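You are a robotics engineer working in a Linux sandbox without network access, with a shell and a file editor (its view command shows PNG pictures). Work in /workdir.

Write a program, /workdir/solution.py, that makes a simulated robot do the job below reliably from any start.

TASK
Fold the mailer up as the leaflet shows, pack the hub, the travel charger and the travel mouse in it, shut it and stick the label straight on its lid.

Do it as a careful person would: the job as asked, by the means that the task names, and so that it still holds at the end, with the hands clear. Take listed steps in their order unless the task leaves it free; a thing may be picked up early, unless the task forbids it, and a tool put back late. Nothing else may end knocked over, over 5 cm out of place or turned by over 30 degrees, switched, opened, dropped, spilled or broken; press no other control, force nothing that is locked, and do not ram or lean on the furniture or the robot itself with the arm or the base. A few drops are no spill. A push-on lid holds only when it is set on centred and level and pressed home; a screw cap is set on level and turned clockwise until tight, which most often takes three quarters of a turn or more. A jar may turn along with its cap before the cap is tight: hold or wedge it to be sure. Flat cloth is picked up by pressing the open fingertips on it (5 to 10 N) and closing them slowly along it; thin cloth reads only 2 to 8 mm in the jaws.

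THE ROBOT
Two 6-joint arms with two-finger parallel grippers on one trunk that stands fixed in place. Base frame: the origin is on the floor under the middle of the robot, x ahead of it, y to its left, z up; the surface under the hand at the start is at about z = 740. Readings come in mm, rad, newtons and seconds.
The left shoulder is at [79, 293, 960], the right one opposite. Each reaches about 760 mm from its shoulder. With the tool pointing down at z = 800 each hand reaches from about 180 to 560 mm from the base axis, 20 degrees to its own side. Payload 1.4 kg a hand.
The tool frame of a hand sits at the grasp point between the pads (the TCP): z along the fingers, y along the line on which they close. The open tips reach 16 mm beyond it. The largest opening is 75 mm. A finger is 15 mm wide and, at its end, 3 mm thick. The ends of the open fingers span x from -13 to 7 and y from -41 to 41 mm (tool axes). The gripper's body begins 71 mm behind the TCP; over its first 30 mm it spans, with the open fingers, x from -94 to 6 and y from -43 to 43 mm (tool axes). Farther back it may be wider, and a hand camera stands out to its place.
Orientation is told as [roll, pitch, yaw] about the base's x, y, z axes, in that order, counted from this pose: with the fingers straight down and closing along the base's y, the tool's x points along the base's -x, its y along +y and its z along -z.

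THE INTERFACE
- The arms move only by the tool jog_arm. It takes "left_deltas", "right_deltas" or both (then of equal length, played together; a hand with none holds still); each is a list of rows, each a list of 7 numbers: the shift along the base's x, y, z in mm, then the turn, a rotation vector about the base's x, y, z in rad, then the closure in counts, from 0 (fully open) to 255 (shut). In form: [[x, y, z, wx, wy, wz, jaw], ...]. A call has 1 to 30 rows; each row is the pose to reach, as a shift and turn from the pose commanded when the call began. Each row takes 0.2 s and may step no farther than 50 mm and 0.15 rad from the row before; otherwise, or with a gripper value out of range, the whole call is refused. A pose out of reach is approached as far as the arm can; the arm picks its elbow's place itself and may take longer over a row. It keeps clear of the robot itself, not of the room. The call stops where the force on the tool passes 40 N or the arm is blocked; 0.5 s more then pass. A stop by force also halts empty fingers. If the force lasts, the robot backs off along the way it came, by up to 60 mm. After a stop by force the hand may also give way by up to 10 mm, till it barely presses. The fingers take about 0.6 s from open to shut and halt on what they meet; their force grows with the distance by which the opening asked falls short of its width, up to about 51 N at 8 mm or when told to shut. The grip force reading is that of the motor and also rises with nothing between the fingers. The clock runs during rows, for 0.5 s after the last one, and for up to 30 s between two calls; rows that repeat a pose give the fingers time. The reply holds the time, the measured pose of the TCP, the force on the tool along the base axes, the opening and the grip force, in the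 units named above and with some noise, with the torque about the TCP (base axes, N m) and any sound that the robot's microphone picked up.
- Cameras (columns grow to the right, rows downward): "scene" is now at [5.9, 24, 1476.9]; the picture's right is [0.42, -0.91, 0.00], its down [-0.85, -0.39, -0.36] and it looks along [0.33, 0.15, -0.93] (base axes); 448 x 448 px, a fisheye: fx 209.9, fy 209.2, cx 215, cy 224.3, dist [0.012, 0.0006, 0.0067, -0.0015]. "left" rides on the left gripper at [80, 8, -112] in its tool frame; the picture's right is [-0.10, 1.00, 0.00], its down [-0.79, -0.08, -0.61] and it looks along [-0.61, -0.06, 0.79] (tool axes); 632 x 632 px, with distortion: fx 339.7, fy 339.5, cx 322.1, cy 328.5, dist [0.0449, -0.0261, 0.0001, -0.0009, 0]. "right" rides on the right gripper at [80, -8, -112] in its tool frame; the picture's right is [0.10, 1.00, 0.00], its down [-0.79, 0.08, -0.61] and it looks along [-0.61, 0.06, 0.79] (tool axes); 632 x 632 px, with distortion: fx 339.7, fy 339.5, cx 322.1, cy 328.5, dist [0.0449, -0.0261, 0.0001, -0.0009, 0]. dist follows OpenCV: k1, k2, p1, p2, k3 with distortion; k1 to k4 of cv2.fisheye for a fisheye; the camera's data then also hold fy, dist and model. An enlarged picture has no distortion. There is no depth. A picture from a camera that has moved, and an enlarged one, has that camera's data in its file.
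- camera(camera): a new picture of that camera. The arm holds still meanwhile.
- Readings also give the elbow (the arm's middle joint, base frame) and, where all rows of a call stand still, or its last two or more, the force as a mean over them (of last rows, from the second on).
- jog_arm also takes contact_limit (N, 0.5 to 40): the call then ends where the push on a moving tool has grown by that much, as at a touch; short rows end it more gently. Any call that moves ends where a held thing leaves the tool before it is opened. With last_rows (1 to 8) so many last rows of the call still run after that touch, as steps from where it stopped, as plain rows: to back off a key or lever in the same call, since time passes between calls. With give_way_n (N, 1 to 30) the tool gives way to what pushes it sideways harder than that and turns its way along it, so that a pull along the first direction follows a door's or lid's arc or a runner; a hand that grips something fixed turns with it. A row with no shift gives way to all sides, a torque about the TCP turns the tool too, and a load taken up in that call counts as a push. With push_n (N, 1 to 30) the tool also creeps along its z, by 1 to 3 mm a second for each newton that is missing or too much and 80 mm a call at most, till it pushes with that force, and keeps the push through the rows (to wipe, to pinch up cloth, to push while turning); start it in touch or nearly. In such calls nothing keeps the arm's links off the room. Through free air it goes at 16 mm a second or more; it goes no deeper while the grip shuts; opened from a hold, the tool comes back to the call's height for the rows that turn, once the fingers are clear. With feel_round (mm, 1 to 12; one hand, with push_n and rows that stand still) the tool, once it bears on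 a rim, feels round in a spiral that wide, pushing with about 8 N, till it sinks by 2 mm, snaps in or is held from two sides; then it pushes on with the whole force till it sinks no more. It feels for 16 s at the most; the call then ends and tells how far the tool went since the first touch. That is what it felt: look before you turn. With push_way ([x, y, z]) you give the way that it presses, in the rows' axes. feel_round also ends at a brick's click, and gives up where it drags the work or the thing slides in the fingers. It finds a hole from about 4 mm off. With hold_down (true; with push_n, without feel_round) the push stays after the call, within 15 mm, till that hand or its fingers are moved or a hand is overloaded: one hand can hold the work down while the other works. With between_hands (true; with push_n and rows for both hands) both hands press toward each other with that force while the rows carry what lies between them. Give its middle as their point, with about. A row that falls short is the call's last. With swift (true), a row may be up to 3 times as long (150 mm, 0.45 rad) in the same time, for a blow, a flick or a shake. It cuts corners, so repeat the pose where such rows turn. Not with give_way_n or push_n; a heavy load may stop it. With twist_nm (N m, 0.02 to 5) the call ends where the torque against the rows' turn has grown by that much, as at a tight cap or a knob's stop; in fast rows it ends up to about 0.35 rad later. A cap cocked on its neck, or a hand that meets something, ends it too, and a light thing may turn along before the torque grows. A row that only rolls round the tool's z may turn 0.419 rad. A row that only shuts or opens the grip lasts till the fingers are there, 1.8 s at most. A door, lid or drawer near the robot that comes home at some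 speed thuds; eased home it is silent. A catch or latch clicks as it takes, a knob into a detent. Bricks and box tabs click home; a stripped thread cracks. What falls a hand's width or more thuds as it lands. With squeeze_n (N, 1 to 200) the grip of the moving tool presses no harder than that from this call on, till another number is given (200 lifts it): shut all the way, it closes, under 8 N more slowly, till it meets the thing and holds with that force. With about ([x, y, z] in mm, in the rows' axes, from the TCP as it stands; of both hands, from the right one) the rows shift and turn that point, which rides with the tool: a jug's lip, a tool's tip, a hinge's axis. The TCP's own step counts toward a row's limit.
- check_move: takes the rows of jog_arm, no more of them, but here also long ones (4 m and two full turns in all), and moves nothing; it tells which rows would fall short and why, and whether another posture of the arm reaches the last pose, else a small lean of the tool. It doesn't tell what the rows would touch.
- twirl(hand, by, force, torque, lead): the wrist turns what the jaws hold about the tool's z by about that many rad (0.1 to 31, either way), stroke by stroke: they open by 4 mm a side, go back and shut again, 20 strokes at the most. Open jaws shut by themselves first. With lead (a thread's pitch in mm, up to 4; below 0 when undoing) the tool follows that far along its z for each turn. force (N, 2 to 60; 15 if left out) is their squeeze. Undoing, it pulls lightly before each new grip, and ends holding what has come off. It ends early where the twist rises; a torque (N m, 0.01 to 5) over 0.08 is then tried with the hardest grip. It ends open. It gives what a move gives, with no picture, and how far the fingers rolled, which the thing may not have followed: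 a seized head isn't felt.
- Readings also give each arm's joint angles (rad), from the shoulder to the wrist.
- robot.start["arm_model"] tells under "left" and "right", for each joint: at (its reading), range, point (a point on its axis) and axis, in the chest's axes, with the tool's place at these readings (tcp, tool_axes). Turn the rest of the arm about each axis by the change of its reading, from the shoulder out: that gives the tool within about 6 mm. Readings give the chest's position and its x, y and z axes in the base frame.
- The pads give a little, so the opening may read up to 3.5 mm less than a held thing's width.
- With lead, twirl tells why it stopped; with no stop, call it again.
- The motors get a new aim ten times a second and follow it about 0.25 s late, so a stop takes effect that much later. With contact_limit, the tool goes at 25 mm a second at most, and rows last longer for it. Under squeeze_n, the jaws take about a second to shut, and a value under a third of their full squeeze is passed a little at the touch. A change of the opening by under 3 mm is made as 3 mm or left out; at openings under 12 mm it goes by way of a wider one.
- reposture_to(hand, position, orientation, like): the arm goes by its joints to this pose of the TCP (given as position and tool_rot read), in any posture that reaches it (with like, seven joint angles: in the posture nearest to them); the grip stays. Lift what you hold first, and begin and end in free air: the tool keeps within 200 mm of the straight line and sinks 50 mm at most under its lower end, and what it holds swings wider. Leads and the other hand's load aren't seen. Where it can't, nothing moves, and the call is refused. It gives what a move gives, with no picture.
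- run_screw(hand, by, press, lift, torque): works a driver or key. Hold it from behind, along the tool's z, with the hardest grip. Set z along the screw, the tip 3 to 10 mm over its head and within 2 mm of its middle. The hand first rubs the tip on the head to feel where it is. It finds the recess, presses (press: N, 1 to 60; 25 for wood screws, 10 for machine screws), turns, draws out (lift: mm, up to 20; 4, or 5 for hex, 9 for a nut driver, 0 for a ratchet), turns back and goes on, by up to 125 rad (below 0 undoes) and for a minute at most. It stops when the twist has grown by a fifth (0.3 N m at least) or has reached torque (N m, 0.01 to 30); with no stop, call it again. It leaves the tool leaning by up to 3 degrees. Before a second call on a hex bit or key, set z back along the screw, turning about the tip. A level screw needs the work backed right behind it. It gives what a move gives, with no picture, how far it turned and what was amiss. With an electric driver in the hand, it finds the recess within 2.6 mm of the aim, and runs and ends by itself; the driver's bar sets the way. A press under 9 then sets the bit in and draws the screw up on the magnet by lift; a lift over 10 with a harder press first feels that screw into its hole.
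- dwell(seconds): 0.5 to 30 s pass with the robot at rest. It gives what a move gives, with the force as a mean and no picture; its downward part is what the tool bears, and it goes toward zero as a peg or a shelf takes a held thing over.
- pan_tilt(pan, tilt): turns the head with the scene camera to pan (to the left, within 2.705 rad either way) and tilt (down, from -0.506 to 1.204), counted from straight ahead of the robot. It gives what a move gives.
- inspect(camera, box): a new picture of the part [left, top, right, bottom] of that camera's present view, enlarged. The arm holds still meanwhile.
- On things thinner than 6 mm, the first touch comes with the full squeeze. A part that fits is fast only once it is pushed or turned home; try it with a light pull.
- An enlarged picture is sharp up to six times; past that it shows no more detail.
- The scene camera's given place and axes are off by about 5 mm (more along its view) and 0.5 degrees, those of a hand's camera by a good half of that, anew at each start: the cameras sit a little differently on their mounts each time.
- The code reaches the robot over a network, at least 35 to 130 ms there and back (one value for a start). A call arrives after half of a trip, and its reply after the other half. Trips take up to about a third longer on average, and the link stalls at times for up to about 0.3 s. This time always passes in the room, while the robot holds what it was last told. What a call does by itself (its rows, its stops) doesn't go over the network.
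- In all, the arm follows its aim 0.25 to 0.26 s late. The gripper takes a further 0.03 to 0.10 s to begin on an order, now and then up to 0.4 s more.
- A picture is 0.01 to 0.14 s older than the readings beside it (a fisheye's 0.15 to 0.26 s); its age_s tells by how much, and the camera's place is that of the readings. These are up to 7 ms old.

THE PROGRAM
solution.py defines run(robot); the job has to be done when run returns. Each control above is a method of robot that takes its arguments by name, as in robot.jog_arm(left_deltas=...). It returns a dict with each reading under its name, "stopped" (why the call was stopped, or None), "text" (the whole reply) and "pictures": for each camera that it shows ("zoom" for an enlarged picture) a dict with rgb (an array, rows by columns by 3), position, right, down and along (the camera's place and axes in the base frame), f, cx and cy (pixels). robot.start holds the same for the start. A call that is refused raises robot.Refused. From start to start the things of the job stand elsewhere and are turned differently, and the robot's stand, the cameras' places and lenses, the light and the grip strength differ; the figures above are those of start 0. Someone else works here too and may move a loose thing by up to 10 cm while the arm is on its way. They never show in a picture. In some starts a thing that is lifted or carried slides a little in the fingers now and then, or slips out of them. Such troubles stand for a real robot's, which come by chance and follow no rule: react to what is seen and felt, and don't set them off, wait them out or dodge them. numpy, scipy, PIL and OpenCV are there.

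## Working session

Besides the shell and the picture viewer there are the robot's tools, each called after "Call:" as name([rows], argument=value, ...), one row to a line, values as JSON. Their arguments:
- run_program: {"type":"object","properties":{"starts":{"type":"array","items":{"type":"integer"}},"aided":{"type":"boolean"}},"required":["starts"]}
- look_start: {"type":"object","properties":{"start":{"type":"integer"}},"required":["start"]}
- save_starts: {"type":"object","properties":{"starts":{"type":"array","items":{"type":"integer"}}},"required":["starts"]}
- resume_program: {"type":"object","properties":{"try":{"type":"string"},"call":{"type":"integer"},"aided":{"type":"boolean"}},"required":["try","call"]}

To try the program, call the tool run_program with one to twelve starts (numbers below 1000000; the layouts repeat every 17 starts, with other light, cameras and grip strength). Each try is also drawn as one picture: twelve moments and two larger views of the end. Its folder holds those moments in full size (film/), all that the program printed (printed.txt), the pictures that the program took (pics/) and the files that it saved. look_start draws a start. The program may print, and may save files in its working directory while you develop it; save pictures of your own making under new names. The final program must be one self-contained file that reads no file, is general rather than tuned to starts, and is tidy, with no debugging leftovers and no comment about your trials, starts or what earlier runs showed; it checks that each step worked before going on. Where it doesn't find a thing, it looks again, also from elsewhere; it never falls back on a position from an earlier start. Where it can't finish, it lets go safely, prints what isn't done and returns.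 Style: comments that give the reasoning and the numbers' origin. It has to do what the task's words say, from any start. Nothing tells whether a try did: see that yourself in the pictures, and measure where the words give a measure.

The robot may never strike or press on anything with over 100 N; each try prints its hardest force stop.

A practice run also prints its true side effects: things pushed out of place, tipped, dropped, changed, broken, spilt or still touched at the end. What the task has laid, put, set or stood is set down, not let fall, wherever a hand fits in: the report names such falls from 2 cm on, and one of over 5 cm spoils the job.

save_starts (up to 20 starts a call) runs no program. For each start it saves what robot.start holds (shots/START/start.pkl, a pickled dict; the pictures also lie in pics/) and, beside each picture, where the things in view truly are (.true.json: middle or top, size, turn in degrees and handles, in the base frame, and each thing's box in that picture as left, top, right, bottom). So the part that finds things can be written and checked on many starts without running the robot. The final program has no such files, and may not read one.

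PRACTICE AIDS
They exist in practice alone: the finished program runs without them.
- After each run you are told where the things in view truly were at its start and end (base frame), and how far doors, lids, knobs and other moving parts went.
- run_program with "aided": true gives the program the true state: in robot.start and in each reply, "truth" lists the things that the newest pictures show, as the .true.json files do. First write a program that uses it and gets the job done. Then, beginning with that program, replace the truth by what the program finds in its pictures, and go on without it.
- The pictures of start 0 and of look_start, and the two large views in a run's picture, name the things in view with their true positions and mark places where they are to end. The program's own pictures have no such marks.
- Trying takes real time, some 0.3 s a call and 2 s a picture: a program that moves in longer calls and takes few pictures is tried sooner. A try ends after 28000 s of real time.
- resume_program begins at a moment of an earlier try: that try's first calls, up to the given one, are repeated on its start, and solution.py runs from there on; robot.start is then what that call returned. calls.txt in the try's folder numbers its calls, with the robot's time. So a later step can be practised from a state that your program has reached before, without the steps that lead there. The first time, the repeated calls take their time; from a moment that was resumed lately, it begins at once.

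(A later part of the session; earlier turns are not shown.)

```bash
cd /workdir && cat src/a_base.py src/c_arm.py
```

```text
"""Fold a roll-end mailer, pack three things in it, shut it and label it.

Lengths are mm. Angles are degrees, except joint angles and rotation vectors (rad).
"""
import copy
import re
from collections import namedtuple

import cv2
import numpy as np
from numpy.lib.stride_tricks import sliding_window_view
from scipy.ndimage import map_coordinates
from scipy.optimize import least_squares
from scipy.spatial.transform import Rotation

TABLE_Z = 740.0
LEFT, RIGHT = 1, -1                 # a side is the sign of y on that side
SIDES = (LEFT, RIGHT)
UP = np.array([0.0, 0.0, 1.0])


class Stuck(Exception):
    """A step did not work, nor did trying it again."""


# ---------------------------------------------------------------- geometry

def turn(vector):
    return cv2.Rodrigues(np.asarray(vector, float))[0]


def turn_vector(matrix):
    return Rotation.from_matrix(matrix).as_rotvec()


def about(axis, degrees):
    return turn(np.radians(degrees) * np.asarray(axis, float))


def pose(place, axes=np.eye(3)):
    out = np.eye(4)
    out[:3, :3], out[:3, 3] = axes, place
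    return out


def invert(frame):
    return pose(-frame[:3, :3].T @ frame[:3, 3], frame[:3, :3].T)


def carry(frame, points):
    return np.asarray(points, float) @ frame[:3, :3].T + frame[:3, 3]


def nudge(six):
    return pose(six[:3], turn(six[3:6]))


def blend(a, b, share):
    swing = turn_vector(b[:3, :3] @ a[:3, :3].T)
    return pose(a[:3, 3] + share * (b[:3, 3] - a[:3, 3]), turn(share * swing) @ a[:3, :3])


def apart(a, b):
    """Distance (mm) and angle (rad) between two poses."""
    cosine = (np.sum(a[:3, :3] * b[:3, :3]) - 1) / 2
    return np.linalg.norm(a[:3, 3] - b[:3, 3]), np.arccos(np.clip(cosine, -1, 1))


def on_table(x, y, heading):
    return pose([x, y, TABLE_Z], about(UP, heading))


def unit(vector):
    vector = np.asarray(vector, float)
    return vector / (np.linalg.norm(vector, axis=-1, keepdims=True) + 1e-12)


def cos(degrees):
    return np.cos(np.radians(degrees))


def sin(degrees):
    return np.sin(np.radians(degrees))


def bearing(vector):
    return np.degrees(np.arctan2(vector[1], vector[0]))


def wrap(degrees, period=360):
    return (degrees + period / 2) % period - period / 2


def shift(place, goal):
    """From one place (x, y, heading) to another."""
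    return np.array([goal[0] - place[0], goal[1] - place[1], wrap(goal[2] - place[2])])


def climb(score, ways):
    """The numbers near zero that score highest, sought along the ways in ever shorter steps."""
    x = np.zeros(ways.shape[1])
    best = score(x)
    for step in (16, 8, 4, 2, 1, 0.5):
        before = None
        while before != best:
            before = best
            for way in np.r_[ways, -ways] * step:
                while (tried := score(x + way)) > best:
                    x, best = x + way, tried
    return x


# ---------------------------------------------------------------- pictures

class Picture:
    """A camera's picture with its lens, and the pose that the camera is believed to have had."""

    def __init__(self, data, frame=None):
        self.data, self.rgb = data, data["rgb"]
        axes = Rotation.from_matrix(np.c_[data["right"], data["down"], data["along"]])
        self.told = pose(data["position"], axes.as_matrix())
        self.frame = self.told if frame is None else frame

    def pixels(self, points, frame=None):
        data = self.data
        x, y, z = np.moveaxis(carry(invert(self.frame if frame is None else frame), points), -1, 0)
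        k = data.get("dist")
        if data.get("model") == "fisheye":
            r = np.hypot(x, y) + 1e-9
            t = np.arctan2(r, z)
            scale = (t + k[0] * t ** 3 + k[1] * t ** 5 + k[2] * t ** 7 + k[3] * t ** 9) / r
            a, b = x * scale, y * scale
        else:
            a, b = x / np.maximum(z, 1e-3), y / np.maximum(z, 1e-3)
            if k is not None:
                r2 = np.minimum(a * a + b * b, 2.2)     # the polynomial holds only up to the corners
                scale = 1 + k[0] * r2 + k[1] * r2 ** 2 + k[4] * r2 ** 3
                a, b = (a * scale + 2 * k[2] * a * b + k[3] * (r2 + 2 * a * a),
                        b * scale + k[2] * (r2 + 2 * b * b) + 2 * k[3] * a * b)
        # cx and cy count from a pixel's corner, array indices from its middle.
        return np.stack([data["cx"] - 0.5 + data["f"] * a,
                         data["cy"] - 0.5 + data.get("fy", data["f"]) * b], -1)

    def logs(self, blur=0.8):
        """Logarithms of red, green and blue: their differences don't depend on light or shade."""
        return np.log(cv2.GaussianBlur(self.rgb.astype(np.float32), (0, 0), blur) + 2)

    def sample(self, image, points):
        """The values of an image of this picture's size at points in the room; nan outside it."""
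        at = self.pixels(points).astype(np.float32).reshape(-1, 2)
        rows = np.pad(at, ((0, 1024 - len(at) % 1024), (0, 0))).reshape(-1, 1024, 2)    # remap takes only grids
        values = cv2.remap(image, rows, None, cv2.INTER_LINEAR, borderValue=(np.nan,) * 4)
        return values.reshape(rows.size // 2, -1)[:len(at)].reshape(np.shape(points)[:-1] + image.shape[2:])


# ---------------------------------------------------------------- the arms

JOINTS = [0, 1, 3, 4, 5, 6]         # the third of the seven readings is no joint
STRAIGHT_DOWN = np.diag([-1.0, 1.0, -1.0])
TIP = pose([0, 0, 16])              # poses of a hand are those of the point between its fingers' ends
FULL_OPENING = 75.0
# Joint angles with the hand high up and outside the head camera's view of the table.
PARKED = np.array([-0.55, -0.05, 1.75, 1.40, 1.57, -0.5])
# N m for each rad that a joint lags behind its command, from pressing on the table.
STIFFNESS = np.array([300.0, 280.0, 250.0, 22.0, 15.0, 10.0])

# An arm's errors: the pose of its foot (6 numbers), the zero of each joint (6), the seat of its
# camera (6) and the sag of each joint (6, rad per N m). USUAL and SPREAD are what is expected.
FOOT, ZERO, SEAT, SAG = (slice(i, i + 6) for i in range(0, 24, 6))
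USUAL = np.r_[np.zeros(18), 0, 0.001, 0.0003, 0.007, 0.007, 0]
SPREAD = np.r_[15, 15, 10, 0.02, 0.02, 1e-6, 0.02, 0.02, 0.02, 0.06, 0.06, 0.06,
               3, 3, 4, 0.006, 0.006, 0.006, 1e-6, 0.0005, 0.0007, 0.002, 0.002, 1e-6]
PLAY = np.array([1.5, 0.5, 0.25, 0.3, 0.55, 0.4]) / 1000    # half the backlash of each gear
LINK_KG = np.array([1.47, 0.98, 0.47, 0.4, 0.6])            # rough; the sag is fitted against them


def hand(yaw=0.0, lean=0.0, toward=0.0):
    """Axes of a hand whose camera looks along yaw, leant so that its fingers point toward a bearing."""
    return about([sin(toward), -cos(toward), 0], lean) @ about(UP, yaw) @ STRAIGHT_DOWN


class Arm:
    def __init__(self, start, side):
        self.side, self.name = side, "left" if side == LEFT else "right"
        model = start["arm_model"][self.name]
        chest = pose(start["chest position"], np.transpose(start["chest axes"]))
        self.zero = np.array(model["at"])[JOINTS]
        self.low, self.high = np.array(model["range"])[JOINTS].T + [[0.02], [-0.02]]
        self.points = carry(chest, np.array(model["point"])[JOINTS])
        self.axes = unit(np.array(model["axis"])[JOINTS] @ chest[:3, :3].T)
        self.tool = chest @ pose(model["tcp"], Rotation.from_matrix(np.transpose(model["tool_axes"])).as_matrix())
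        self.errors = USUAL.copy()
        self.sightings = []
        self.finger_ends = []
        self.opening = FULL_OPENING
        self.read(start)
        self.mount = invert(self.reading) @ Picture(start["pictures"][self.name]).told
        self.goal = self.joints.copy()      # where the joints are meant to be ...
        self.push = np.zeros(3)             # ... the force meant for the fingertips there ...
        self.command = self.reading         # ... and the pose of the TCP that was asked for that
        self.trim = np.zeros(3)             # added to each command, for what the tool rests off it
        self.slack = np.zeros(6)            # how far each link trails its motor within the backlash

    def read(self, reply):
        turned = Rotation.from_euler("xyz", reply[self.name + "_tool_rot"]).as_matrix()
        self.reading = pose(reply[self.name + "_position"], turned @ STRAIGHT_DOWN)
        self.gap = reply[self.name + "_opening"]
        self.force = np.array(reply.get(self.name + "_mean force", reply[self.name + "_ft_force"]))
        # The pose is read more finely than the joints are, so the joints are worked out from it.
        coarse = np.array(reply[self.name + "_joint angles"])[JOINTS]
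        self.joints = self.solve(self.reading, coarse, lambda q: self.chain(q)[0], limited=False)[0]

    def chain(self, joints):
        """The TCP's pose as it would be read, and a point on and the direction of each joint's axis."""
        axes, place = np.eye(3), np.zeros(3)
        points, ways = np.empty((6, 3)), np.empty((6, 3))
        for i in range(6):
            points[i], ways[i] = axes @ self.points[i] + place, axes @ self.axes[i]
            axes = axes @ turn(self.axes[i] * (joints[i] - self.zero[i]))
            place = points[i] - axes @ self.points[i]
        return pose(place, axes) @ self.tool, points, ways

    def weight(self, joints):
        """The torque of the arm's own weight on each joint."""
        tool, points, ways = self.chain(joints)
        middles = np.r_[(points[1:4] + points[2:5]) / 2, points[5:], [carry(tool, [-44, 0, -90])]]
        mass = np.cumsum(LINK_KG[::-1])[::-1, None]
        lever = np.cumsum((middles * LINK_KG[:, None])[::-1], 0)[::-1] - mass * points[1:]
        return np.r_[0, 0.00981 * (lever[:, 0] * ways[1:, 1] - lever[:, 1] * ways[1:, 0])]

    def tip_at(self, joints, errors=None):
        """Where the fingertips truly are when the joints read so."""
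        errors = self.errors if errors is None else errors
        foot = pose(self.points[0]) @ nudge(errors[FOOT]) @ pose(-self.points[0])
        return foot @ self.chain(joints + errors[ZERO] + errors[SAG] * self.weight(joints))[0] @ TIP

    def camera_seat(self, errors=None):
        return invert(TIP) @ self.mount @ nudge((self.errors if errors is None else errors)[SEAT])

    @property
    def tip(self):
        return self.tip_at(self.joints - self.slack)

    @property
    def aim(self):
        return self.tip_at(self.goal)

    def solve(self, target, joints, forward=None, limited=True):
        """Joint angles near the given ones for a pose, and by how much (mm) they miss it."""
        forward = forward or self.tip_at
        for _ in range(40):
            now = forward(joints)
            # A turn is weighed by the 200 mm from the wrist to the fingers.
            miss = np.r_[target[:3, 3] - now[:3, 3], 200 * turn_vector(target[:3, :3] @ now[:3, :3].T)]
            if miss @ miss < 0.002:
                break
            tool, points, ways = self.chain(joints)
            slopes = np.c_[np.cross(ways, tool[:3, 3] - points), 200 * ways]
            step = np.linalg.solve(slopes @ slopes.T + 25 * np.eye(6), slopes @ miss)
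            joints = joints + step * min(1, 0.4 / (abs(step).max() + 1e-9))
            if limited:
                joints = np.clip(joints, self.low, self.high)
        return joints, np.linalg.norm(miss)

    def posture(self, target):
        """Joint angles for a pose with the elbow up and the wrist unflipped, or None if out of reach."""
        way = target[:2, 3] - self.points[0, :2]
        seed = np.array([-self.side * np.arctan2(way[1], way[0]), 0.6, 1.6, 0.8, 1.57, 0.0])
        joints, miss = self.solve(target, seed)
        return joints if miss < 1 else None

    def leeway(self, joints):
        return np.minimum(joints - self.low, self.high - joints).min()

    def asked(self, joints, push):
        """The pose to command so that the soft joints press with that force where they are stopped."""
        tool, points, ways = self.chain(joints)
        torques = np.cross(ways, (tool @ TIP)[:3, 3] - points) @ push / 1000
        return pose(self.trim) @ self.chain(np.clip(joints + torques / STIFFNESS, self.low, self.high))[0]

    def row(self, to, opening):
        """The row of jog_arm for a pose of the TCP and an opening."""
        swing = turn_vector(to[:3, :3] @ self.command[:3, :3].T)
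        return np.r_[(to - self.command)[:3, 3], swing, np.clip(255 * (1 - opening / FULL_OPENING), 0, 255)].tolist()

    # A plan is a list of steps (joints, push, opening), one for each 0.2 s.

    def along(self, poses, speed=100.0, push=(0, 0, 0), opening=None):
        """Plan straight lines through the poses at a speed (mm/s); push and opening may be one for each."""
        pushes = np.broadcast_to(np.asarray(push, float), (len(poses), 3))
        openings = np.broadcast_to(self.opening if opening is None else opening, len(poses))
        plan, joints, last = [], self.goal, (self.aim, self.push, self.opening)
        for now in zip(poses, pushes, openings):
            far, wide = apart(last[0], now[0])
            # A push grows by 3 N a step at most, so that it doesn't come as a blow.
            count = int(np.ceil(max(max(far, 200 * wide) / (0.2 * speed), np.linalg.norm(now[1] - last[1]) / 3, 1)))
            for share in np.arange(1, count + 1) / count:
                joints, miss = self.solve(blend(last[0], now[0], share), joints)
                if miss > 6:
                    raise Stuck(f"the {self.name} hand can't reach {np.round(now[0][:3, 3])}")
                plan.append((joints, last[1] + share * (now[1] - last[1]), last[2] + share * (now[2] - last[2])))
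            last = now
        return plan

    def swing(self, joints, opening=None):
        """Plan a move through free air by the joints."""
        count = int(np.ceil(abs(joints - self.goal).max() / 0.12)) + 1
        opening = self.opening if opening is None else opening
        return [(self.goal + (joints - self.goal) * i / count, np.zeros(3), opening) for i in range(1, count + 1)]


def shorten(steps):
    """Divide steps {arm: (pose, opening)} so that none is longer than a row may be: 50 mm and 0.15 rad."""
    out, last = [], {arm: arm.command for arm in steps[0]}
    for step in steps:
        parts = int(max(max(np.divide(apart(last[arm], step[arm][0]), (48, 0.145))) for arm in step)) + 1
        out += [{arm: (blend(last[arm], to, (k + 1) / parts), opening) for arm, (to, opening) in step.items()}
                for k in range(parts)]
        last = {arm: step[arm][0] for arm in step}
    return out


class Rig:
    """The robot, with the errors of its arms and cameras taken out."""

    def __init__(self, robot):
        self.robot = robot
        self.arms = {side: Arm(robot.start, side) for side in SIDES}
        self.reply = robot.start
        self.head = None                # the head camera's whole picture; the head then stays put

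    def note(self, reply):
        self.reply = reply
        for arm in self.arms.values():
            arm.read(reply)
        return reply

    def anchor(self, arm):
        """Command the pose that the arm is in: rows count from the command, so it has to be known."""
        turned = Rotation.from_matrix(arm.reading[:3, :3] @ STRAIGHT_DOWN).as_euler("xyz")
        arm.command = arm.reading
        try:
            self.note(self.robot.reposture_to(hand=arm.name, position=arm.command[:3, 3].tolist(),
                                              orientation=turned.tolist(),
                                              like=self.reply[arm.name + "_joint angles"]))
        except self.robot.Refused:
            pass                        # the reading is within a millimetre or two of the command

    def play(self, plans, **options):
        """Run the plans {arm: plan} together. Returns what was heard meanwhile."""
        plans = {arm: plans.get(arm, [(arm.goal, arm.push, arm.opening)]) for arm in self.arms.values()}
        steps = [{} for _ in range(max(len(plan) for plan in plans.values()))]
        for arm, plan in plans.items():
            for i, step in enumerate(steps):
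                joints, arm.push, arm.opening = plan[min(i, len(plan) - 1)]
                arm.slack, arm.goal = np.clip(arm.slack + joints - arm.goal, -PLAY, PLAY), joints
                step[arm] = arm.asked(joints, arm.push), arm.opening
        heard, hitches = "", 0
        while steps:
            steps = shorten(steps)
            reply = self.note(self.robot.jog_arm(
                **{arm.name + "_deltas": [arm.row(*step[arm]) for step in steps[:30]] for arm in plans}, **options))
            heard, stopped = heard + reply["text"], reply["stopped"] or ""
            if not stopped and "out of reach" not in reply["text"]:
                for arm in plans:
                    arm.command = steps[:30][-1][arm][0]
                steps = steps[30:]
                continue
            for arm in plans:
                self.anchor(arm)
            # Card that gives way between the jaws is taken for a dropped thing; the move then goes on.
            hitches += 1
            if "left the tool" not in stopped or hitches > 8:
                for arm in plans:
                    arm.goal, arm.push = arm.joints.copy(), np.zeros(3)
                raise Stuck(f"a move ended early: {stopped or 'out of reach'}")
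            row = re.search(r"row (\d+)", stopped)
            steps = steps[int(row[1]) - 1 if row else len(steps[:30]) - 1:]
        return heard

    def move(self, arm, poses, speed=100.0, push=(0, 0, 0), opening=None, **options):
        return self.play({arm: arm.along(poses, speed, push, opening)}, **options)

    def settle(self, *arms):
        """In free air, take out what the hands have come to rest off their aims."""
        for _ in range(2):
            off = {arm: arm.aim[:3, 3] - arm.tip[:3, 3] for arm in arms}
            arms = [arm for arm in arms if np.linalg.norm(off[arm]) > 1.2]
            for arm in arms:
                arm.trim = np.clip(arm.trim + 0.8 * off[arm], -12, 12)
            if arms:
                self.play({arm: arm.along([arm.aim]) * 2 for arm in arms})

    def rest(self, seconds=0.5):
        self.note(self.robot.dwell(seconds=seconds))

    def aim_head(self, pan=0.0, tilt=1.1):
        self.note(self.robot.pan_tilt(pan=pan, tilt=tilt))
        self.rest()
        self.head = Picture(self.robot.camera(camera="scene")["pictures"]["scene"])

    def look(self, points):
        """An enlarged picture from the head that takes in the points."""
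        at = self.head.pixels(points)
        size = self.head.rgb.shape[0]
        half = min(max(np.ptp(at, axis=0).max() / 2 + 2, 20), size / 2)
        middle = np.clip((at.min(0) + at.max(0)) / 2, half, size - half)
        box = [int(v) for v in np.r_[middle - half, middle + half].round()]
        return Picture(self.robot.inspect(camera="scene", box=box)["pictures"]["zoom"], self.head.frame)

    def look_from(self, arm):
        data = self.robot.camera(camera=arm.name)["pictures"][arm.name]
        return Picture(data, arm.tip @ arm.camera_seat())
```

```bash
cd /workdir && cat src/b_card.py src/e_bench.py src/e_move.py
```

```text
# ---------------------------------------------------------------- the mailer
# Its frame lies on the table under the middle of its floor: x toward the lid, y to the left, z up.
# The measures are those of the blank, taken from pictures of it straightened to the table's plane.

CARD = 2.8                          # thickness; the creases turn about its middle
FLOOR_X, FLOOR_Y = 56.5, 103.2      # from the middle to the creases of the walls
WALL = 57.0                         # from a wall's crease to its top
LID, TUCK = 110.0, 50.4
EAR_Y, WING_Y = 100.0, 92.0         # creases of the ears and of the lid's wings
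RIM, INNER = 7.0, 55.0              # top strip and inner leaf of a double side wall

# The left half of the blank's outline, from the tuck flap round to the thumb notch.
OUTLINE = np.array([
    (273.9, 0), (273.9, 67), (271, 77), (263.5, 84.4), (253.5, 87.3), (224, 87.3), (223, 92), (217, 92),
    (200, 140), (163, 140), (145.8, 130.3), (130.1, 118.4), (119.8, 105.3), (115.5, 92), (113.5, 92),
    (113, 100), (111.6, 101), (109.8, 127), (95.8, 152.3), (63, 152.3), (58.2, 149), (58.1, 160),
    (54.2, 160), (51.1, 222.2), (-51.1, 222.2), (-54.2, 160), (-58.1, 160), (-58.2, 149), (-63, 152.3),
    (-95.8, 152.3), (-109.8, 127), (-111.6, 101), (-113.4, 100), (-113.4, 11), (-105.5, 8), (-102, 0)])
OUTLINE = np.r_[OUTLINE, OUTLINE[-2:0:-1] * [1, -1]]


def rectangle(x0, x1, y0, y1):
    return [(x0, y0), (x1, y0), (x1, y1), (x0, y1)]


def list_panels():
    """{panel: (the panel it hangs on, a point of its crease, the way it lies from there, its corners)}."""
    top, lid, rim = FLOOR_X + WALL, FLOOR_X + WALL + LID, FLOOR_Y + WALL
    tuck = [(273.9, 67), (271, 77), (263.5, 84.4), (253.5, 87.3), (lid, 87.3)]
    panels = {
        "floor": (None, (FLOOR_X, 0), (-1, 0), rectangle(-FLOOR_X, FLOOR_X, -FLOOR_Y, FLOOR_Y)),
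        "front": ("floor", (-FLOOR_X, 0), (-1, 0), rectangle(-top, -FLOOR_X, -EAR_Y, EAR_Y)),
        "back": ("floor", (FLOOR_X, 0), (1, 0), rectangle(FLOOR_X, top, -EAR_Y, EAR_Y)),
        "lid": ("back", (top, 0), (1, 0), rectangle(top, lid, -WING_Y, WING_Y)),
        "tuck": ("lid", (lid, 0), (1, 0), [(x, -y) for x, y in tuck[::-1]] + tuck)}
    ear = np.array([(58.2, EAR_Y), (111.6, EAR_Y), (109.8, 127), (95.8, 152.3), (63, 152.3), (58.2, 149)])
    wing = [(115.5, WING_Y), (217, WING_Y), (200, 140), (163, 140), (145.8, 130.3), (130.1, 118.4), (119.8, 105.3)]
    for side in SIDES:
        for name, parent, y, corners in [
                ("front ear", "front", EAR_Y, ear[::-1] * [-1, 1]),
                ("back ear", "back", EAR_Y, ear),
                ("wing", "lid", WING_Y, wing),
                ("outer", "floor", FLOOR_Y, rectangle(-58.1, 58.1, FLOOR_Y, rim)),
                ("rim", ("outer", side), rim, rectangle(-54.2, 54.2, rim, rim + RIM)),
                ("inner", ("rim", side), rim + RIM, [(-54, rim + RIM), (54, rim + RIM), (51.1, 222.2), (-51.1, 222.2)])]:
            panels[name, side] = (parent, (0, side * y), (0, side), np.array(corners)[::side] * [1, side])
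    return {name: (parent, np.r_[point, CARD / 2], np.r_[way, 0], np.array(corners, float))
            for name, (parent, point, way, corners) in panels.items()}


PANELS = list_panels()


def panel_frames(box, folds):
    """For each panel the pose that takes its points in the flat blank to where the folds put them."""
    frames = {None: box}
    for name, (parent, point, way, _) in PANELS.items():
        bend = about([way[1], -way[0], 0], folds.get(name, 0.0))
        frames[name] = frames[parent] @ pose(point - bend @ point, bend)
    del frames[None]
    return frames


def edge_points(corners, spacing, shortest=10.0):
    """Points along the edges of an anticlockwise polygon, and the outward normal at each."""
    points, normals = [], []
    for a, b in zip(corners, np.roll(corners, -1, 0)):
        length, way = np.linalg.norm(b - a), unit(b - a)
        if length >= shortest:
            for t in np.linspace(2.5, length - 2.5, max(2, int(length / spacing))):
                points.append([*(a + way * t), 0])
                normals.append([way[1], -way[0], 0])
    return np.array(points), np.array(normals)


# ---------------------------------------------------------------- looking round

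# (yaw, lean, toward) of the right hand for its pictures of the blank; the left one mirrors them.
# They span the postures in which the hands then work.
GAUGE_VIEWS = [(20, 10, 40), (-45, 20, 40), (-20, 35, 90), (45, 40, 80), (95, 30, 100), (135, 15, 60),
               (80, 30, 10), (10, 35, 0)]


def mirrored(side, yaw, lean=0.0, toward=0.0):
    """Axes given for the right hand, for the hand of either side."""
    return hand(-side * yaw, lean, -side * toward)


class Bench(Rig):
    """Gauging the arms, and keeping track of what lies where."""

    def __init__(self, robot):
        super().__init__(robot)
        self.place = None               # x, y and heading of the mailer
        self.folds = {}                 # the angle of each of its panels
        self.things = {}                # x, y and heading of the goods and of the label
        self.ground = None              # the table's colour to the head camera
        self.edge = None                # x of its front edge
        self.spots = None               # the places on it where a loose thing can lie
        self.heights = None             # map of what stands on it and has to stay

    @property
    def box(self):
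        return on_table(*self.place)

    def park(self, *arms):
        self.rise(*arms)
        self.play({arm: arm.swing(PARKED, FULL_OPENING) for arm in arms})

    def rise(self, *arms, height=100.0):
        """Lift hands over the things on the table; those that are far out come nearer as they rise."""
        plans = {}
        for arm in arms:
            lack, way = TABLE_Z + height - arm.aim[2, 3], (arm.points[0] - arm.aim[:3, 3]) * [1, 1, 0]
            for nearer in (0, 0.4, 1) if lack > 5 else ():
                target = pose(lack * (UP + nearer * unit(way))) @ arm.aim
                if arm.solve(target, arm.goal)[1] < 1:
                    plans[arm] = arm.along([target], 180)
                    break
        if plans:
            self.play(plans)

    def overview(self):
        return self.look(grid(MAP_X[[15, -1]], MAP_Y[[15, -5]], TABLE_Z).reshape(-1, 3))

    def look_at_blank(self):
        return self.look(carry(self.box, np.c_[OUTLINE * 1.1, np.zeros(len(OUTLINE))]))

    def gauge_head(self):
        """Find the blank, and correct the head camera's height and tilt so that it lies flat on the table."""
        self.place, seen = spot_blank(self.overview())
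        if seen < 0.6:
            return False
        picture = self.look_at_blank()

        def head(x):
            return pose(picture.told[:3, 3] + x[3] * UP, turn([x[4], x[5], 0]) @ picture.told[:3, :3])
        fit = fit_outline(picture, lambda x: invert(on_table(*(self.place + x[:3]))) @ head(x),
                          [20, 20, 5, 8, 0.01, 0.01], (14, 8, 4, 3, 3))
        if fit is not None:
            self.place, self.head.frame = self.place + fit[0][:3], head(fit[0])
        return fit is not None

    def find_blank(self):
        """Measure where the flat blank lies now, and return how far that is from where it was."""
        before = self.place
        for anew in (False, True, True):
            if anew:
                self.park(*self.arms.values())
                place, seen = spot_blank(self.overview())
                self.place = place if seen > 0.4 else before
            picture = self.look_at_blank()
            fit = fit_outline(picture, lambda x: invert(on_table(*(self.place + x))) @ picture.frame,
                              [30, 30, 10], (20, 12, 6, 3, 3))
            if fit is not None:
                self.place = self.place + fit[0]
                return np.linalg.norm(shift(before, self.place) * [1, 1, 3])
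        raise Stuck("the blank can't be found")

    def show_blank(self, arm):
        """Show the blank to a hand's camera from several sides."""
        middle = carry(self.box, [50, 0, 0])
        for view in GAUGE_VIEWS:
            axes = mirrored(arm.side, *view)
            # The fingers leave the picture free around 20 degrees off the tool's axis.
            sight = axes @ [-sin(20), 0, cos(20)]
            place = middle - 320 * sight - axes @ arm.camera_seat()[:3, 3]
            place = np.clip(place, [230, -300, TABLE_Z + 130], [520, 300, TABLE_Z + 220])
            home = np.r_[arm.points[0, :2] + [250, -arm.side * 150], place[2]]
            for share in (0, 0.25, 0.5, 0.75):
                joints = arm.posture(pose(place + share * (home - place), axes))
                if joints is not None:
                    plan = arm.swing(joints, FULL_OPENING)
                    self.play({arm: plan + plan[-1:] * 3})
                    sight_blank(arm, self.look_from(arm), self.box)
                    break


    def gauge(self):
        for arm in self.arms.values():
            self.anchor(arm)
        self.park(*self.arms.values())
        for tilt in (1.1, 1.0, 1.2):
            self.aim_head(tilt=tilt)
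            if self.gauge_head():
                break
        else:
            raise Stuck("the blank can't be found")
        for arm in self.arms.values():
            for _ in range(3):
                arm.sightings, arm.errors = [], USUAL.copy()
                self.show_blank(arm)
                self.park(arm)
                # If the blank was moved meanwhile, the pictures don't belong together.
                if self.find_blank() < 2 and len(arm.sightings) >= 6:
                    break
            else:
                raise Stuck(f"the {arm.name} arm can't be gauged")

    def measure_edge(self):
        """The robot's own plate hides a near edge from the head, so the hand that will work there looks."""
        arm = self.arms[RIGHT]
        for y in (-150, -250, -50):
            plan = arm.swing(arm.posture(pose([330, y, TABLE_Z + 130], hand(80, 10, 0))), FULL_OPENING)
            self.play({arm: plan + plan[-1:] * 3})
            self.edge = find_edge(self.look_from(arm))
            if self.edge is not None:
                return self.park(arm)
        raise Stuck("the table's edge can't be found")

    def tiles(self):
        return [self.look(grid([x - 150, x + 150], [y - 170, y + 170], TABLE_Z).reshape(-1, 3))
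                for x in (330, 600) for y in (390, 130, -130, -420)]

    def seek(self, name, pictures=None):
        """Find a thing anywhere on the table. Parked arms hide its ends, so they then swing farther out."""
        best = (0.0, None)
        for swung in (0.0, -0.6, 0.4):
            if swung or pictures is None:
                self.rise(*self.arms.values())
                self.play({arm: arm.swing(PARKED + [swung, 0, 0, 0, 0, 0]) for arm in self.arms.values()})
                pictures = self.tiles()
            spots = self.spots[name == "label"]
            for other, place in self.things.items():
                if other != name:
                    spots = spots[np.linalg.norm(spots - place[:2], axis=1) > (70 if other == "label" else 30)]
            best = max([best] + [find_thing(picture, self.ground, LOOKS[name], spots) for picture in pictures],
                       key=lambda found: found[0])
            if best[0] > SURE:
                break
        if best[0] < LIKELY:
            raise Stuck(f"the {name} can't be found")
        self.things[name] = best[1]
        trace(self, "seek", name, best)

    def chart(self):
        """Find the label and the goods, and map what else stands on the table."""
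        pictures, free = self.tiles(), patch(placed(self.place, OUTLINE))
        self.ground, bare = map_table(pictures, free)
        free |= bare
        points = grid(MAP_X, MAP_Y, TABLE_Z)[..., :2]
        reach = np.min([np.linalg.norm(points - arm.points[0, :2], axis=-1) for arm in self.arms.values()], 0)
        # Goods have mostly table round them, unlike the drawings on the leaflet and the print on the label.
        ring = disc(76) - np.pad(disc(60), 4)
        around = cv2.filter2D(np.float32(free), -1, ring / ring.sum())
        self.spots = points[(around > 0.45) & (reach < 620)], points[(free == 0) & (reach < 680)]
        for name in ("label",) + GOODS[::-1]:
            self.seek(name, pictures)
        eye = self.head.frame[:3, 3]
        for name in GOODS:
            foot = footprint(name, self.things[name], 8)
            hidden = eye[:2] + (foot - eye[:2]) * (1 + GOODS_HEIGHT / (eye[2] - TABLE_Z))
            free |= patch(foot) | patch(hidden)
        free[MAP_X < self.edge + 12] = 1
        fixed = cv2.morphologyEx(1 - free, cv2.MORPH_OPEN, disc(12))
        _, parts, stats, _ = cv2.connectedComponentsWithStats(fixed)
        small = stats[parts, cv2.CC_STAT_AREA] * CELL ** 2 < 100 ** 2
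        self.heights = np.maximum(fixed * np.where(small, LOW, TALL), TALL * patch(placed(self.things["label"], FEEDER)))

    def heights_but(self, name=None):
        """The map of heights with the goods in it but one, a little widened."""
        heights = self.heights
        for other in set(GOODS) & set(self.things) - {name}:
            heights = np.maximum(heights, (GOODS_HEIGHT + 5) * patch(footprint(other, self.things[other])))
        return cv2.dilate(heights, disc(4))

    def survey(self, *loose):
        """Measure the mailer's place, and the angles of the panels named; returns how far it has moved."""
        before, folds = self.place, self.folds
        for margin in (40, 160, 40, 40):
            frames = panel_frames(self.box, folds)
            corners = np.concatenate([carry(frames[name], np.pad(PANELS[name][3], ((0, 0), (0, 1)))) for name in PANELS])
            picture = self.look(np.r_[corners + [margin, margin, 0], corners - [margin, margin, 0]])
            brown = brownness(picture, self.ground, self.edge, self.arms.values())
            last, (self.place, self.folds, covered) = self.place, fit_mailer(picture, brown, self.place, folds, loose)
            trace(self, "survey", picture, loose, covered)
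            if margin < 100 and covered > 0.6 and np.linalg.norm(shift(last, self.place) * [1, 1, 3]) < 25:
                return np.linalg.norm(shift(before, self.place) * [1, 1, 2])
        raise Stuck("the mailer isn't to be seen as it should be")


# ---------------------------------------------------------------- moving the mailer about

MIDDLE = np.array([[45.0, 0.0]])    # of the smallest circle round the flat blank
# Where a fingertip may press to drag the blank; the first of them lie on the floor's side of its back crease.
DRAG_POINTS = np.array([(x, side * y) for x, y in [
    (30, 185), (-30, 185), (30, 130), (-30, 130), (-85, 122), (-85, 40), (0, 60), (85, 122), (180, 110), (245, 55),
    (170, 30)] for side in SIDES])
# Lines along a hand's edges, in its own frame: x from and to, y with shut fingers, z, and the share
# of the opening that adds to y. Fingers first, then their rail, the motors and the camera.
HAND_POINTS = np.array([(x, side * y, z, side * share) for side in SIDES for x0, x1, y, z, share in [
    (-5, 6, 3, 0, 0.5), (-30, 6, 10, -26, 0.5), (-52, 6, 19, -47, 0.5), (-93, 6, 24, -66, 0.5),
    (-93, 6, 24, -82, 0.5), (-82, -3, 43, -82, 0), (-82, -3, 43, -102, 0), (-82, -3, 15, -102, 0),
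    (-92, -14, 24, -135, 0), (-78, -10, 28, -168, 0), (-78, -10, 28, -200, 0), (-78, -10, 28, -235, 0),
    (72, 102, 20, -124, 0), (72, 102, 20, -154, 0)] for x in np.linspace(x0, x1, 2 + (x1 - x0) // 25)])
USUAL_PLACE = np.array([355.0, -10.0, 0.0])     # of the mailer: both hands have the most play round it
OVERHANG = 18.0                     # of the floor at the table's edge, to tip the blank; it would fall at 110
STATIONS = np.mgrid[325:426:10, -150:131:10, -25:11:5].reshape(3, -1).T.astype(float)


def hand_points(tip, opening):
    return carry(tip, HAND_POINTS[:, :3] + opening * np.outer(HAND_POINTS[:, 3], [0, 1, 0]))


def off_plate(tcp, opening):
    """How far a hand keeps from the plate that carries the arms. The robot judges that by the pose it reads."""
    x, _, z = hand_points(tcp @ TIP, opening).T
    return np.max([x - 158, z - 855, 790 - z], 0).min()


def distances(taken):
    """For each cell of the map how far it is from the cells taken; negative within them."""
    outside, inside = (cv2.distanceTransform(np.uint8(part), cv2.DIST_L2, 5) for part in (taken == 0, taken > 0))
    return CELL * np.minimum(outside - inside, 500)


def hindrance(arm, target, opening, heights):
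    """How many points of a hand would meet something at a pose; infinite if the arm can't take it."""
    joints, points = arm.posture(target), hand_points(target, opening)
    if joints is None or arm.leeway(joints) < 0.04 or off_plate(arm.chain(joints)[0], opening) < 12:
        return np.inf
    return np.sum(points[:, 2] - TABLE_Z < heights[cells(points)] - 1)


class Mover(Bench):
    def spot(self, place, axes, point=(0, 0, 0)):
        """The pose of a hand that has a point of its own at a place; place and axes in the mailer's frame."""
        return self.box @ pose(np.asarray(place, float) - axes @ point, axes)

    def travel(self, targets):
        """Swing hands {arm: (pose, opening)} through the air to poses that are high over the table."""
        self.rise(*targets)
        postures = {arm: arm.posture(target) for arm, (target, _) in targets.items()}
        if any(joints is None for joints in postures.values()):
            raise Stuck("a place is out of reach")
        self.play({arm: arm.swing(joints, targets[arm][1]) for arm, joints in postures.items()})

    def stand_by(self, *arms):
        """Beside the mailer the hands hide little of it, and can turn any way."""
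        self.travel({arm: (self.beside(arm), arm.opening) for arm in arms})

    def beside(self, arm):
        return pose([max(self.place[0] - 45, 300), self.place[1] + arm.side * 210, TABLE_Z + 110], mirrored(arm.side, 0, 25, 90))

    def hop(self, targets, height=70.0):
        """Bring hands {arm: (pose, opening)} to poses by way of a height over the table."""
        plans = {}
        for arm, (target, opening) in targets.items():
            ends = [pose([0, 0, max(0, TABLE_Z + height - end[2, 3])]) @ end for end in (arm.aim, target)]
            plans[arm] = arm.along([*ends, target], 180, opening=[arm.opening, opening, opening])
        self.play(plans)
        self.settle(*targets)

    def hold(self, arm, place, axes, force=22.0, height=70.0):
        target = self.spot([*place, CARD], axes)
        self.hop({arm: (pose(20 * UP) @ target, 0)}, height)
        self.move(arm, [target, target], 40, [(0, 0, 0), -force * UP])

    def unhold(self, *arms):
        self.play({arm: arm.along([arm.tip, pose(30 * UP) @ arm.tip], 80) for arm in arms})

    def rehearse(self, step, place):
        """Go through step(job) in the mind, with the mailer at a place.

        Returns a cost for coming near a joint's limit or the robot's plate, and the points that the hands pass."""
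        twin, moves = copy.copy(self), []
        twin.place, twin.arms = np.array(place), {side: copy.copy(arm) for side, arm in self.arms.items()}

        def play(plans, **_):
            for arm, plan in plans.items():
                moves.extend((arm, *step) for step in plan)
                arm.joints, arm.push, arm.opening = plan[-1]
                arm.goal = arm.joints
            return "heard: click, click"
        twin.play = play
        twin.settle = twin.rest = twin.survey = twin.expect = twin.straighten = twin.sight = lambda *_: True
        try:
            twin.stand_by(*twin.arms.values())
            moves.clear()
            step(twin)
        except Stuck:
            return np.inf, None
        leeway = min(arm.leeway(joints) for arm, joints, _, _ in moves)
        plate = min(off_plate(arm.asked(joints, push), opening) for arm, joints, push, opening in moves)
        return (3000 * max(0, 0.05 - leeway) + 20 * max(0, 14 - plate),
                np.concatenate([hand_points(arm.tip_at(joints), opening) for arm, joints, _, opening in moves]))

    def station(self, step, shape, before, places=STATIONS):
        """Choose where the mailer, which covers a shape, is to lie for a step.

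        Returns the cost of that place, the place, and the points through which the hands pass."""
        cost = np.linalg.norm((places - USUAL_PLACE) * [1.5, 1, 3], axis=1)
        cost += 50 * np.any(places != before, 1)
        cost += 1e4 * (placed(places, PANELS["floor"][3])[..., 0].min(1) < self.edge - OVERHANG - 1)
        for first in places[np.argsort(cost)]:
            if (points := self.rehearse(step, first)[1]) is not None:
                break
        else:
            raise Stuck("the arms can't reach round the mailer")
        points = np.r_[np.unique(6 * np.round(carry(invert(on_table(*first)), points) / 6), axis=0), edge_points(shape, 25)[0]]
        for height in (LOW, TALL):
            room = distances(self.heights >= height)
            cost += [12 * max(0, 14 - room[cells(placed(place, points[points[:, 2] < height]))].min()) for place in places]
        best = (np.inf,)
        for _ in range(40):
            i = cost.argmin()
            if cost[i] >= best[0]:
                break
            lack, points = self.rehearse(step, places[i])
            best = min(best, (cost[i] + lack, places[i], points), key=lambda choice: choice[0])
            # Places near a poor one are likely to be poor too.
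            cost += min(lack, 100) * np.exp(-np.sum(((places - places[i]) / [15, 25, 8]) ** 2, 1))
            cost[i] = np.inf
        return best

    def expect(self, worked, trouble):
        if not worked:
            raise Stuck(trouble)

    def route(self, start, goal):
        """Places, one drag apart, by which the flat blank gets to a goal without touching what has to stay."""
        room, turned = distances(self.heights), shift(start, goal)[2]
        rim = edge_points(OUTLINE, 40)[0][:, :2] - MIDDLE
        ends = placed([start, goal], MIDDLE)[:, 0]
        ways = [np.c_[[ends[0], by, by, ends[1]], start[2] + turned * np.array([0, *shares, 1])]
                for by in [ends[1], *grid(np.arange(self.edge + 130, 500, 20), np.arange(-200, 201, 20), 0).reshape(-1, 3)[:, :2]]
                for shares in ((1, 1), (0.5, 0.5), (0, 0), (0, 1), (0.25, 0.75))]

        def cost(way):
            gaps = room[cells(placed(np.linspace(way[:-1], way[1:], 10), rim))].min(-1)
            lengths = np.linalg.norm(np.diff(way, axis=0) * [1, 1, 3], axis=1)
            return lengths @ (1 + np.mean(np.maximum(0, 25 - gaps) ** 2, 0) / 40) + 30 * np.count_nonzero(lengths > 1)
        way, places = min(ways, key=cost), []
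        for a, b in zip(way, way[1:]):
            count = int(np.ceil(max(abs(b - a) / [200, 200, 40]) - 0.02))
            places += [np.r_[placed(a + (b - a) * (i + 1) / count, -MIDDLE)[0], a[2] + (b - a)[2] * (i + 1) / count]
                       for i in range(count)]
        return places

    def drag(self, goal, points):
        """Drag the blank to a place under two fingertips, each as far out on its own side as it can go."""
        tracks = placed(np.linspace(self.place, self.place + shift(self.place, goal), 6), points)
        # A fingertip creeps over the card by 2 mm and a sixth of its way, so it starts that much behind.
        tracks += (tracks - tracks.mean(0)) * (0.17 + 2 / (np.linalg.norm(tracks[5] - tracks[0], axis=1)[:, None] + 1))
        ways, heights = {}, self.heights_but()
        for arm in self.arms.values():
            for i in np.argsort(-(arm.side * tracks[..., 1]).min(0)):
                out = tracks[:, i] - arm.points[0, :2]
                # Beyond 400 mm from its shoulder a hand has to lean outward.
                lean = np.interp(np.linalg.norm(out, axis=1).max(), [380, 620], [0, 45])
                axes = hand(bearing(out[3]) - arm.side * 30, lean, bearing(out[3]))
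                way = [pose([*point, TABLE_Z + CARD], axes) for point in tracks[:, i]]
                tried = [way[0], way[3], way[5], pose(100 * UP) @ way[0], pose(30 * UP) @ way[5]]
                if tracks[:, i, 0].min() > self.edge + 12 and not any(hindrance(arm, at, 0, heights) for at in tried):
                    ways[arm] = way
                    break
            else:
                raise Stuck("the blank is out of reach")
        self.travel({arm: (pose(100 * UP) @ way[0], 0) for arm, way in ways.items()})
        self.hop({arm: (pose(25 * UP) @ way[0], 0) for arm, way in ways.items()})
        self.play({arm: arm.along(way[:1] * 2, 50, [(0, 0, 0), -8 * UP]) for arm, way in ways.items()})
        # The push is right only at the height where the card stopped the finger.
        slips = {arm: arm.tip[:3, 3] - way[0][:3, 3] for arm, way in ways.items()}
        trace(self, "lag", "slips", *slips.values())
        ways = {arm: pose(slips[arm] * UP) @ way for arm, way in ways.items()}
        # The table's friction takes 3 N; what the soft arms still lag is then made up.
        pulls = {arm: 3 * unit(np.diff(way, axis=0)[:, :3, 3]) - 8 * UP for arm, way in ways.items()}
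        self.play({arm: arm.along(way[1:], 80, pulls[arm]) for arm, way in ways.items()})
        for _ in range(4):
            lags = {arm: (way[-1][:3, 3] + slips[arm] - arm.tip[:3, 3]) * [1, 1, 0] for arm, way in ways.items()}
            trace(self, "lag", *lags.values())
            if max(map(np.linalg.norm, lags.values())) < 2:
                break
            self.play({arm: arm.along([pose(lag) @ arm.aim], 40, arm.push) for arm, lag in lags.items()})
        self.unhold(*ways)
        self.place = np.array(goal, float)
        self.park(*ways)

    def slide(self, goal, near_enough):
        """Bring the blank to a place, looking after each drag where it has got to."""
        flat, places = not self.folds, self.route(self.place, goal)
        for _ in range(len(places) + 6):
            if len(places) <= 1 and np.all(abs(shift(self.place, goal)) < near_enough):
                return
            self.drag(places.pop(0) if places else goal, DRAG_POINTS if flat else DRAG_POINTS[:14])
            if (self.find_blank() if flat else self.survey("floor", "back")) > 40:
                places = self.route(self.place, goal)
            trace(self, "dragged", self.place, goal)
        raise Stuck("the blank doesn't slide to its place")
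```

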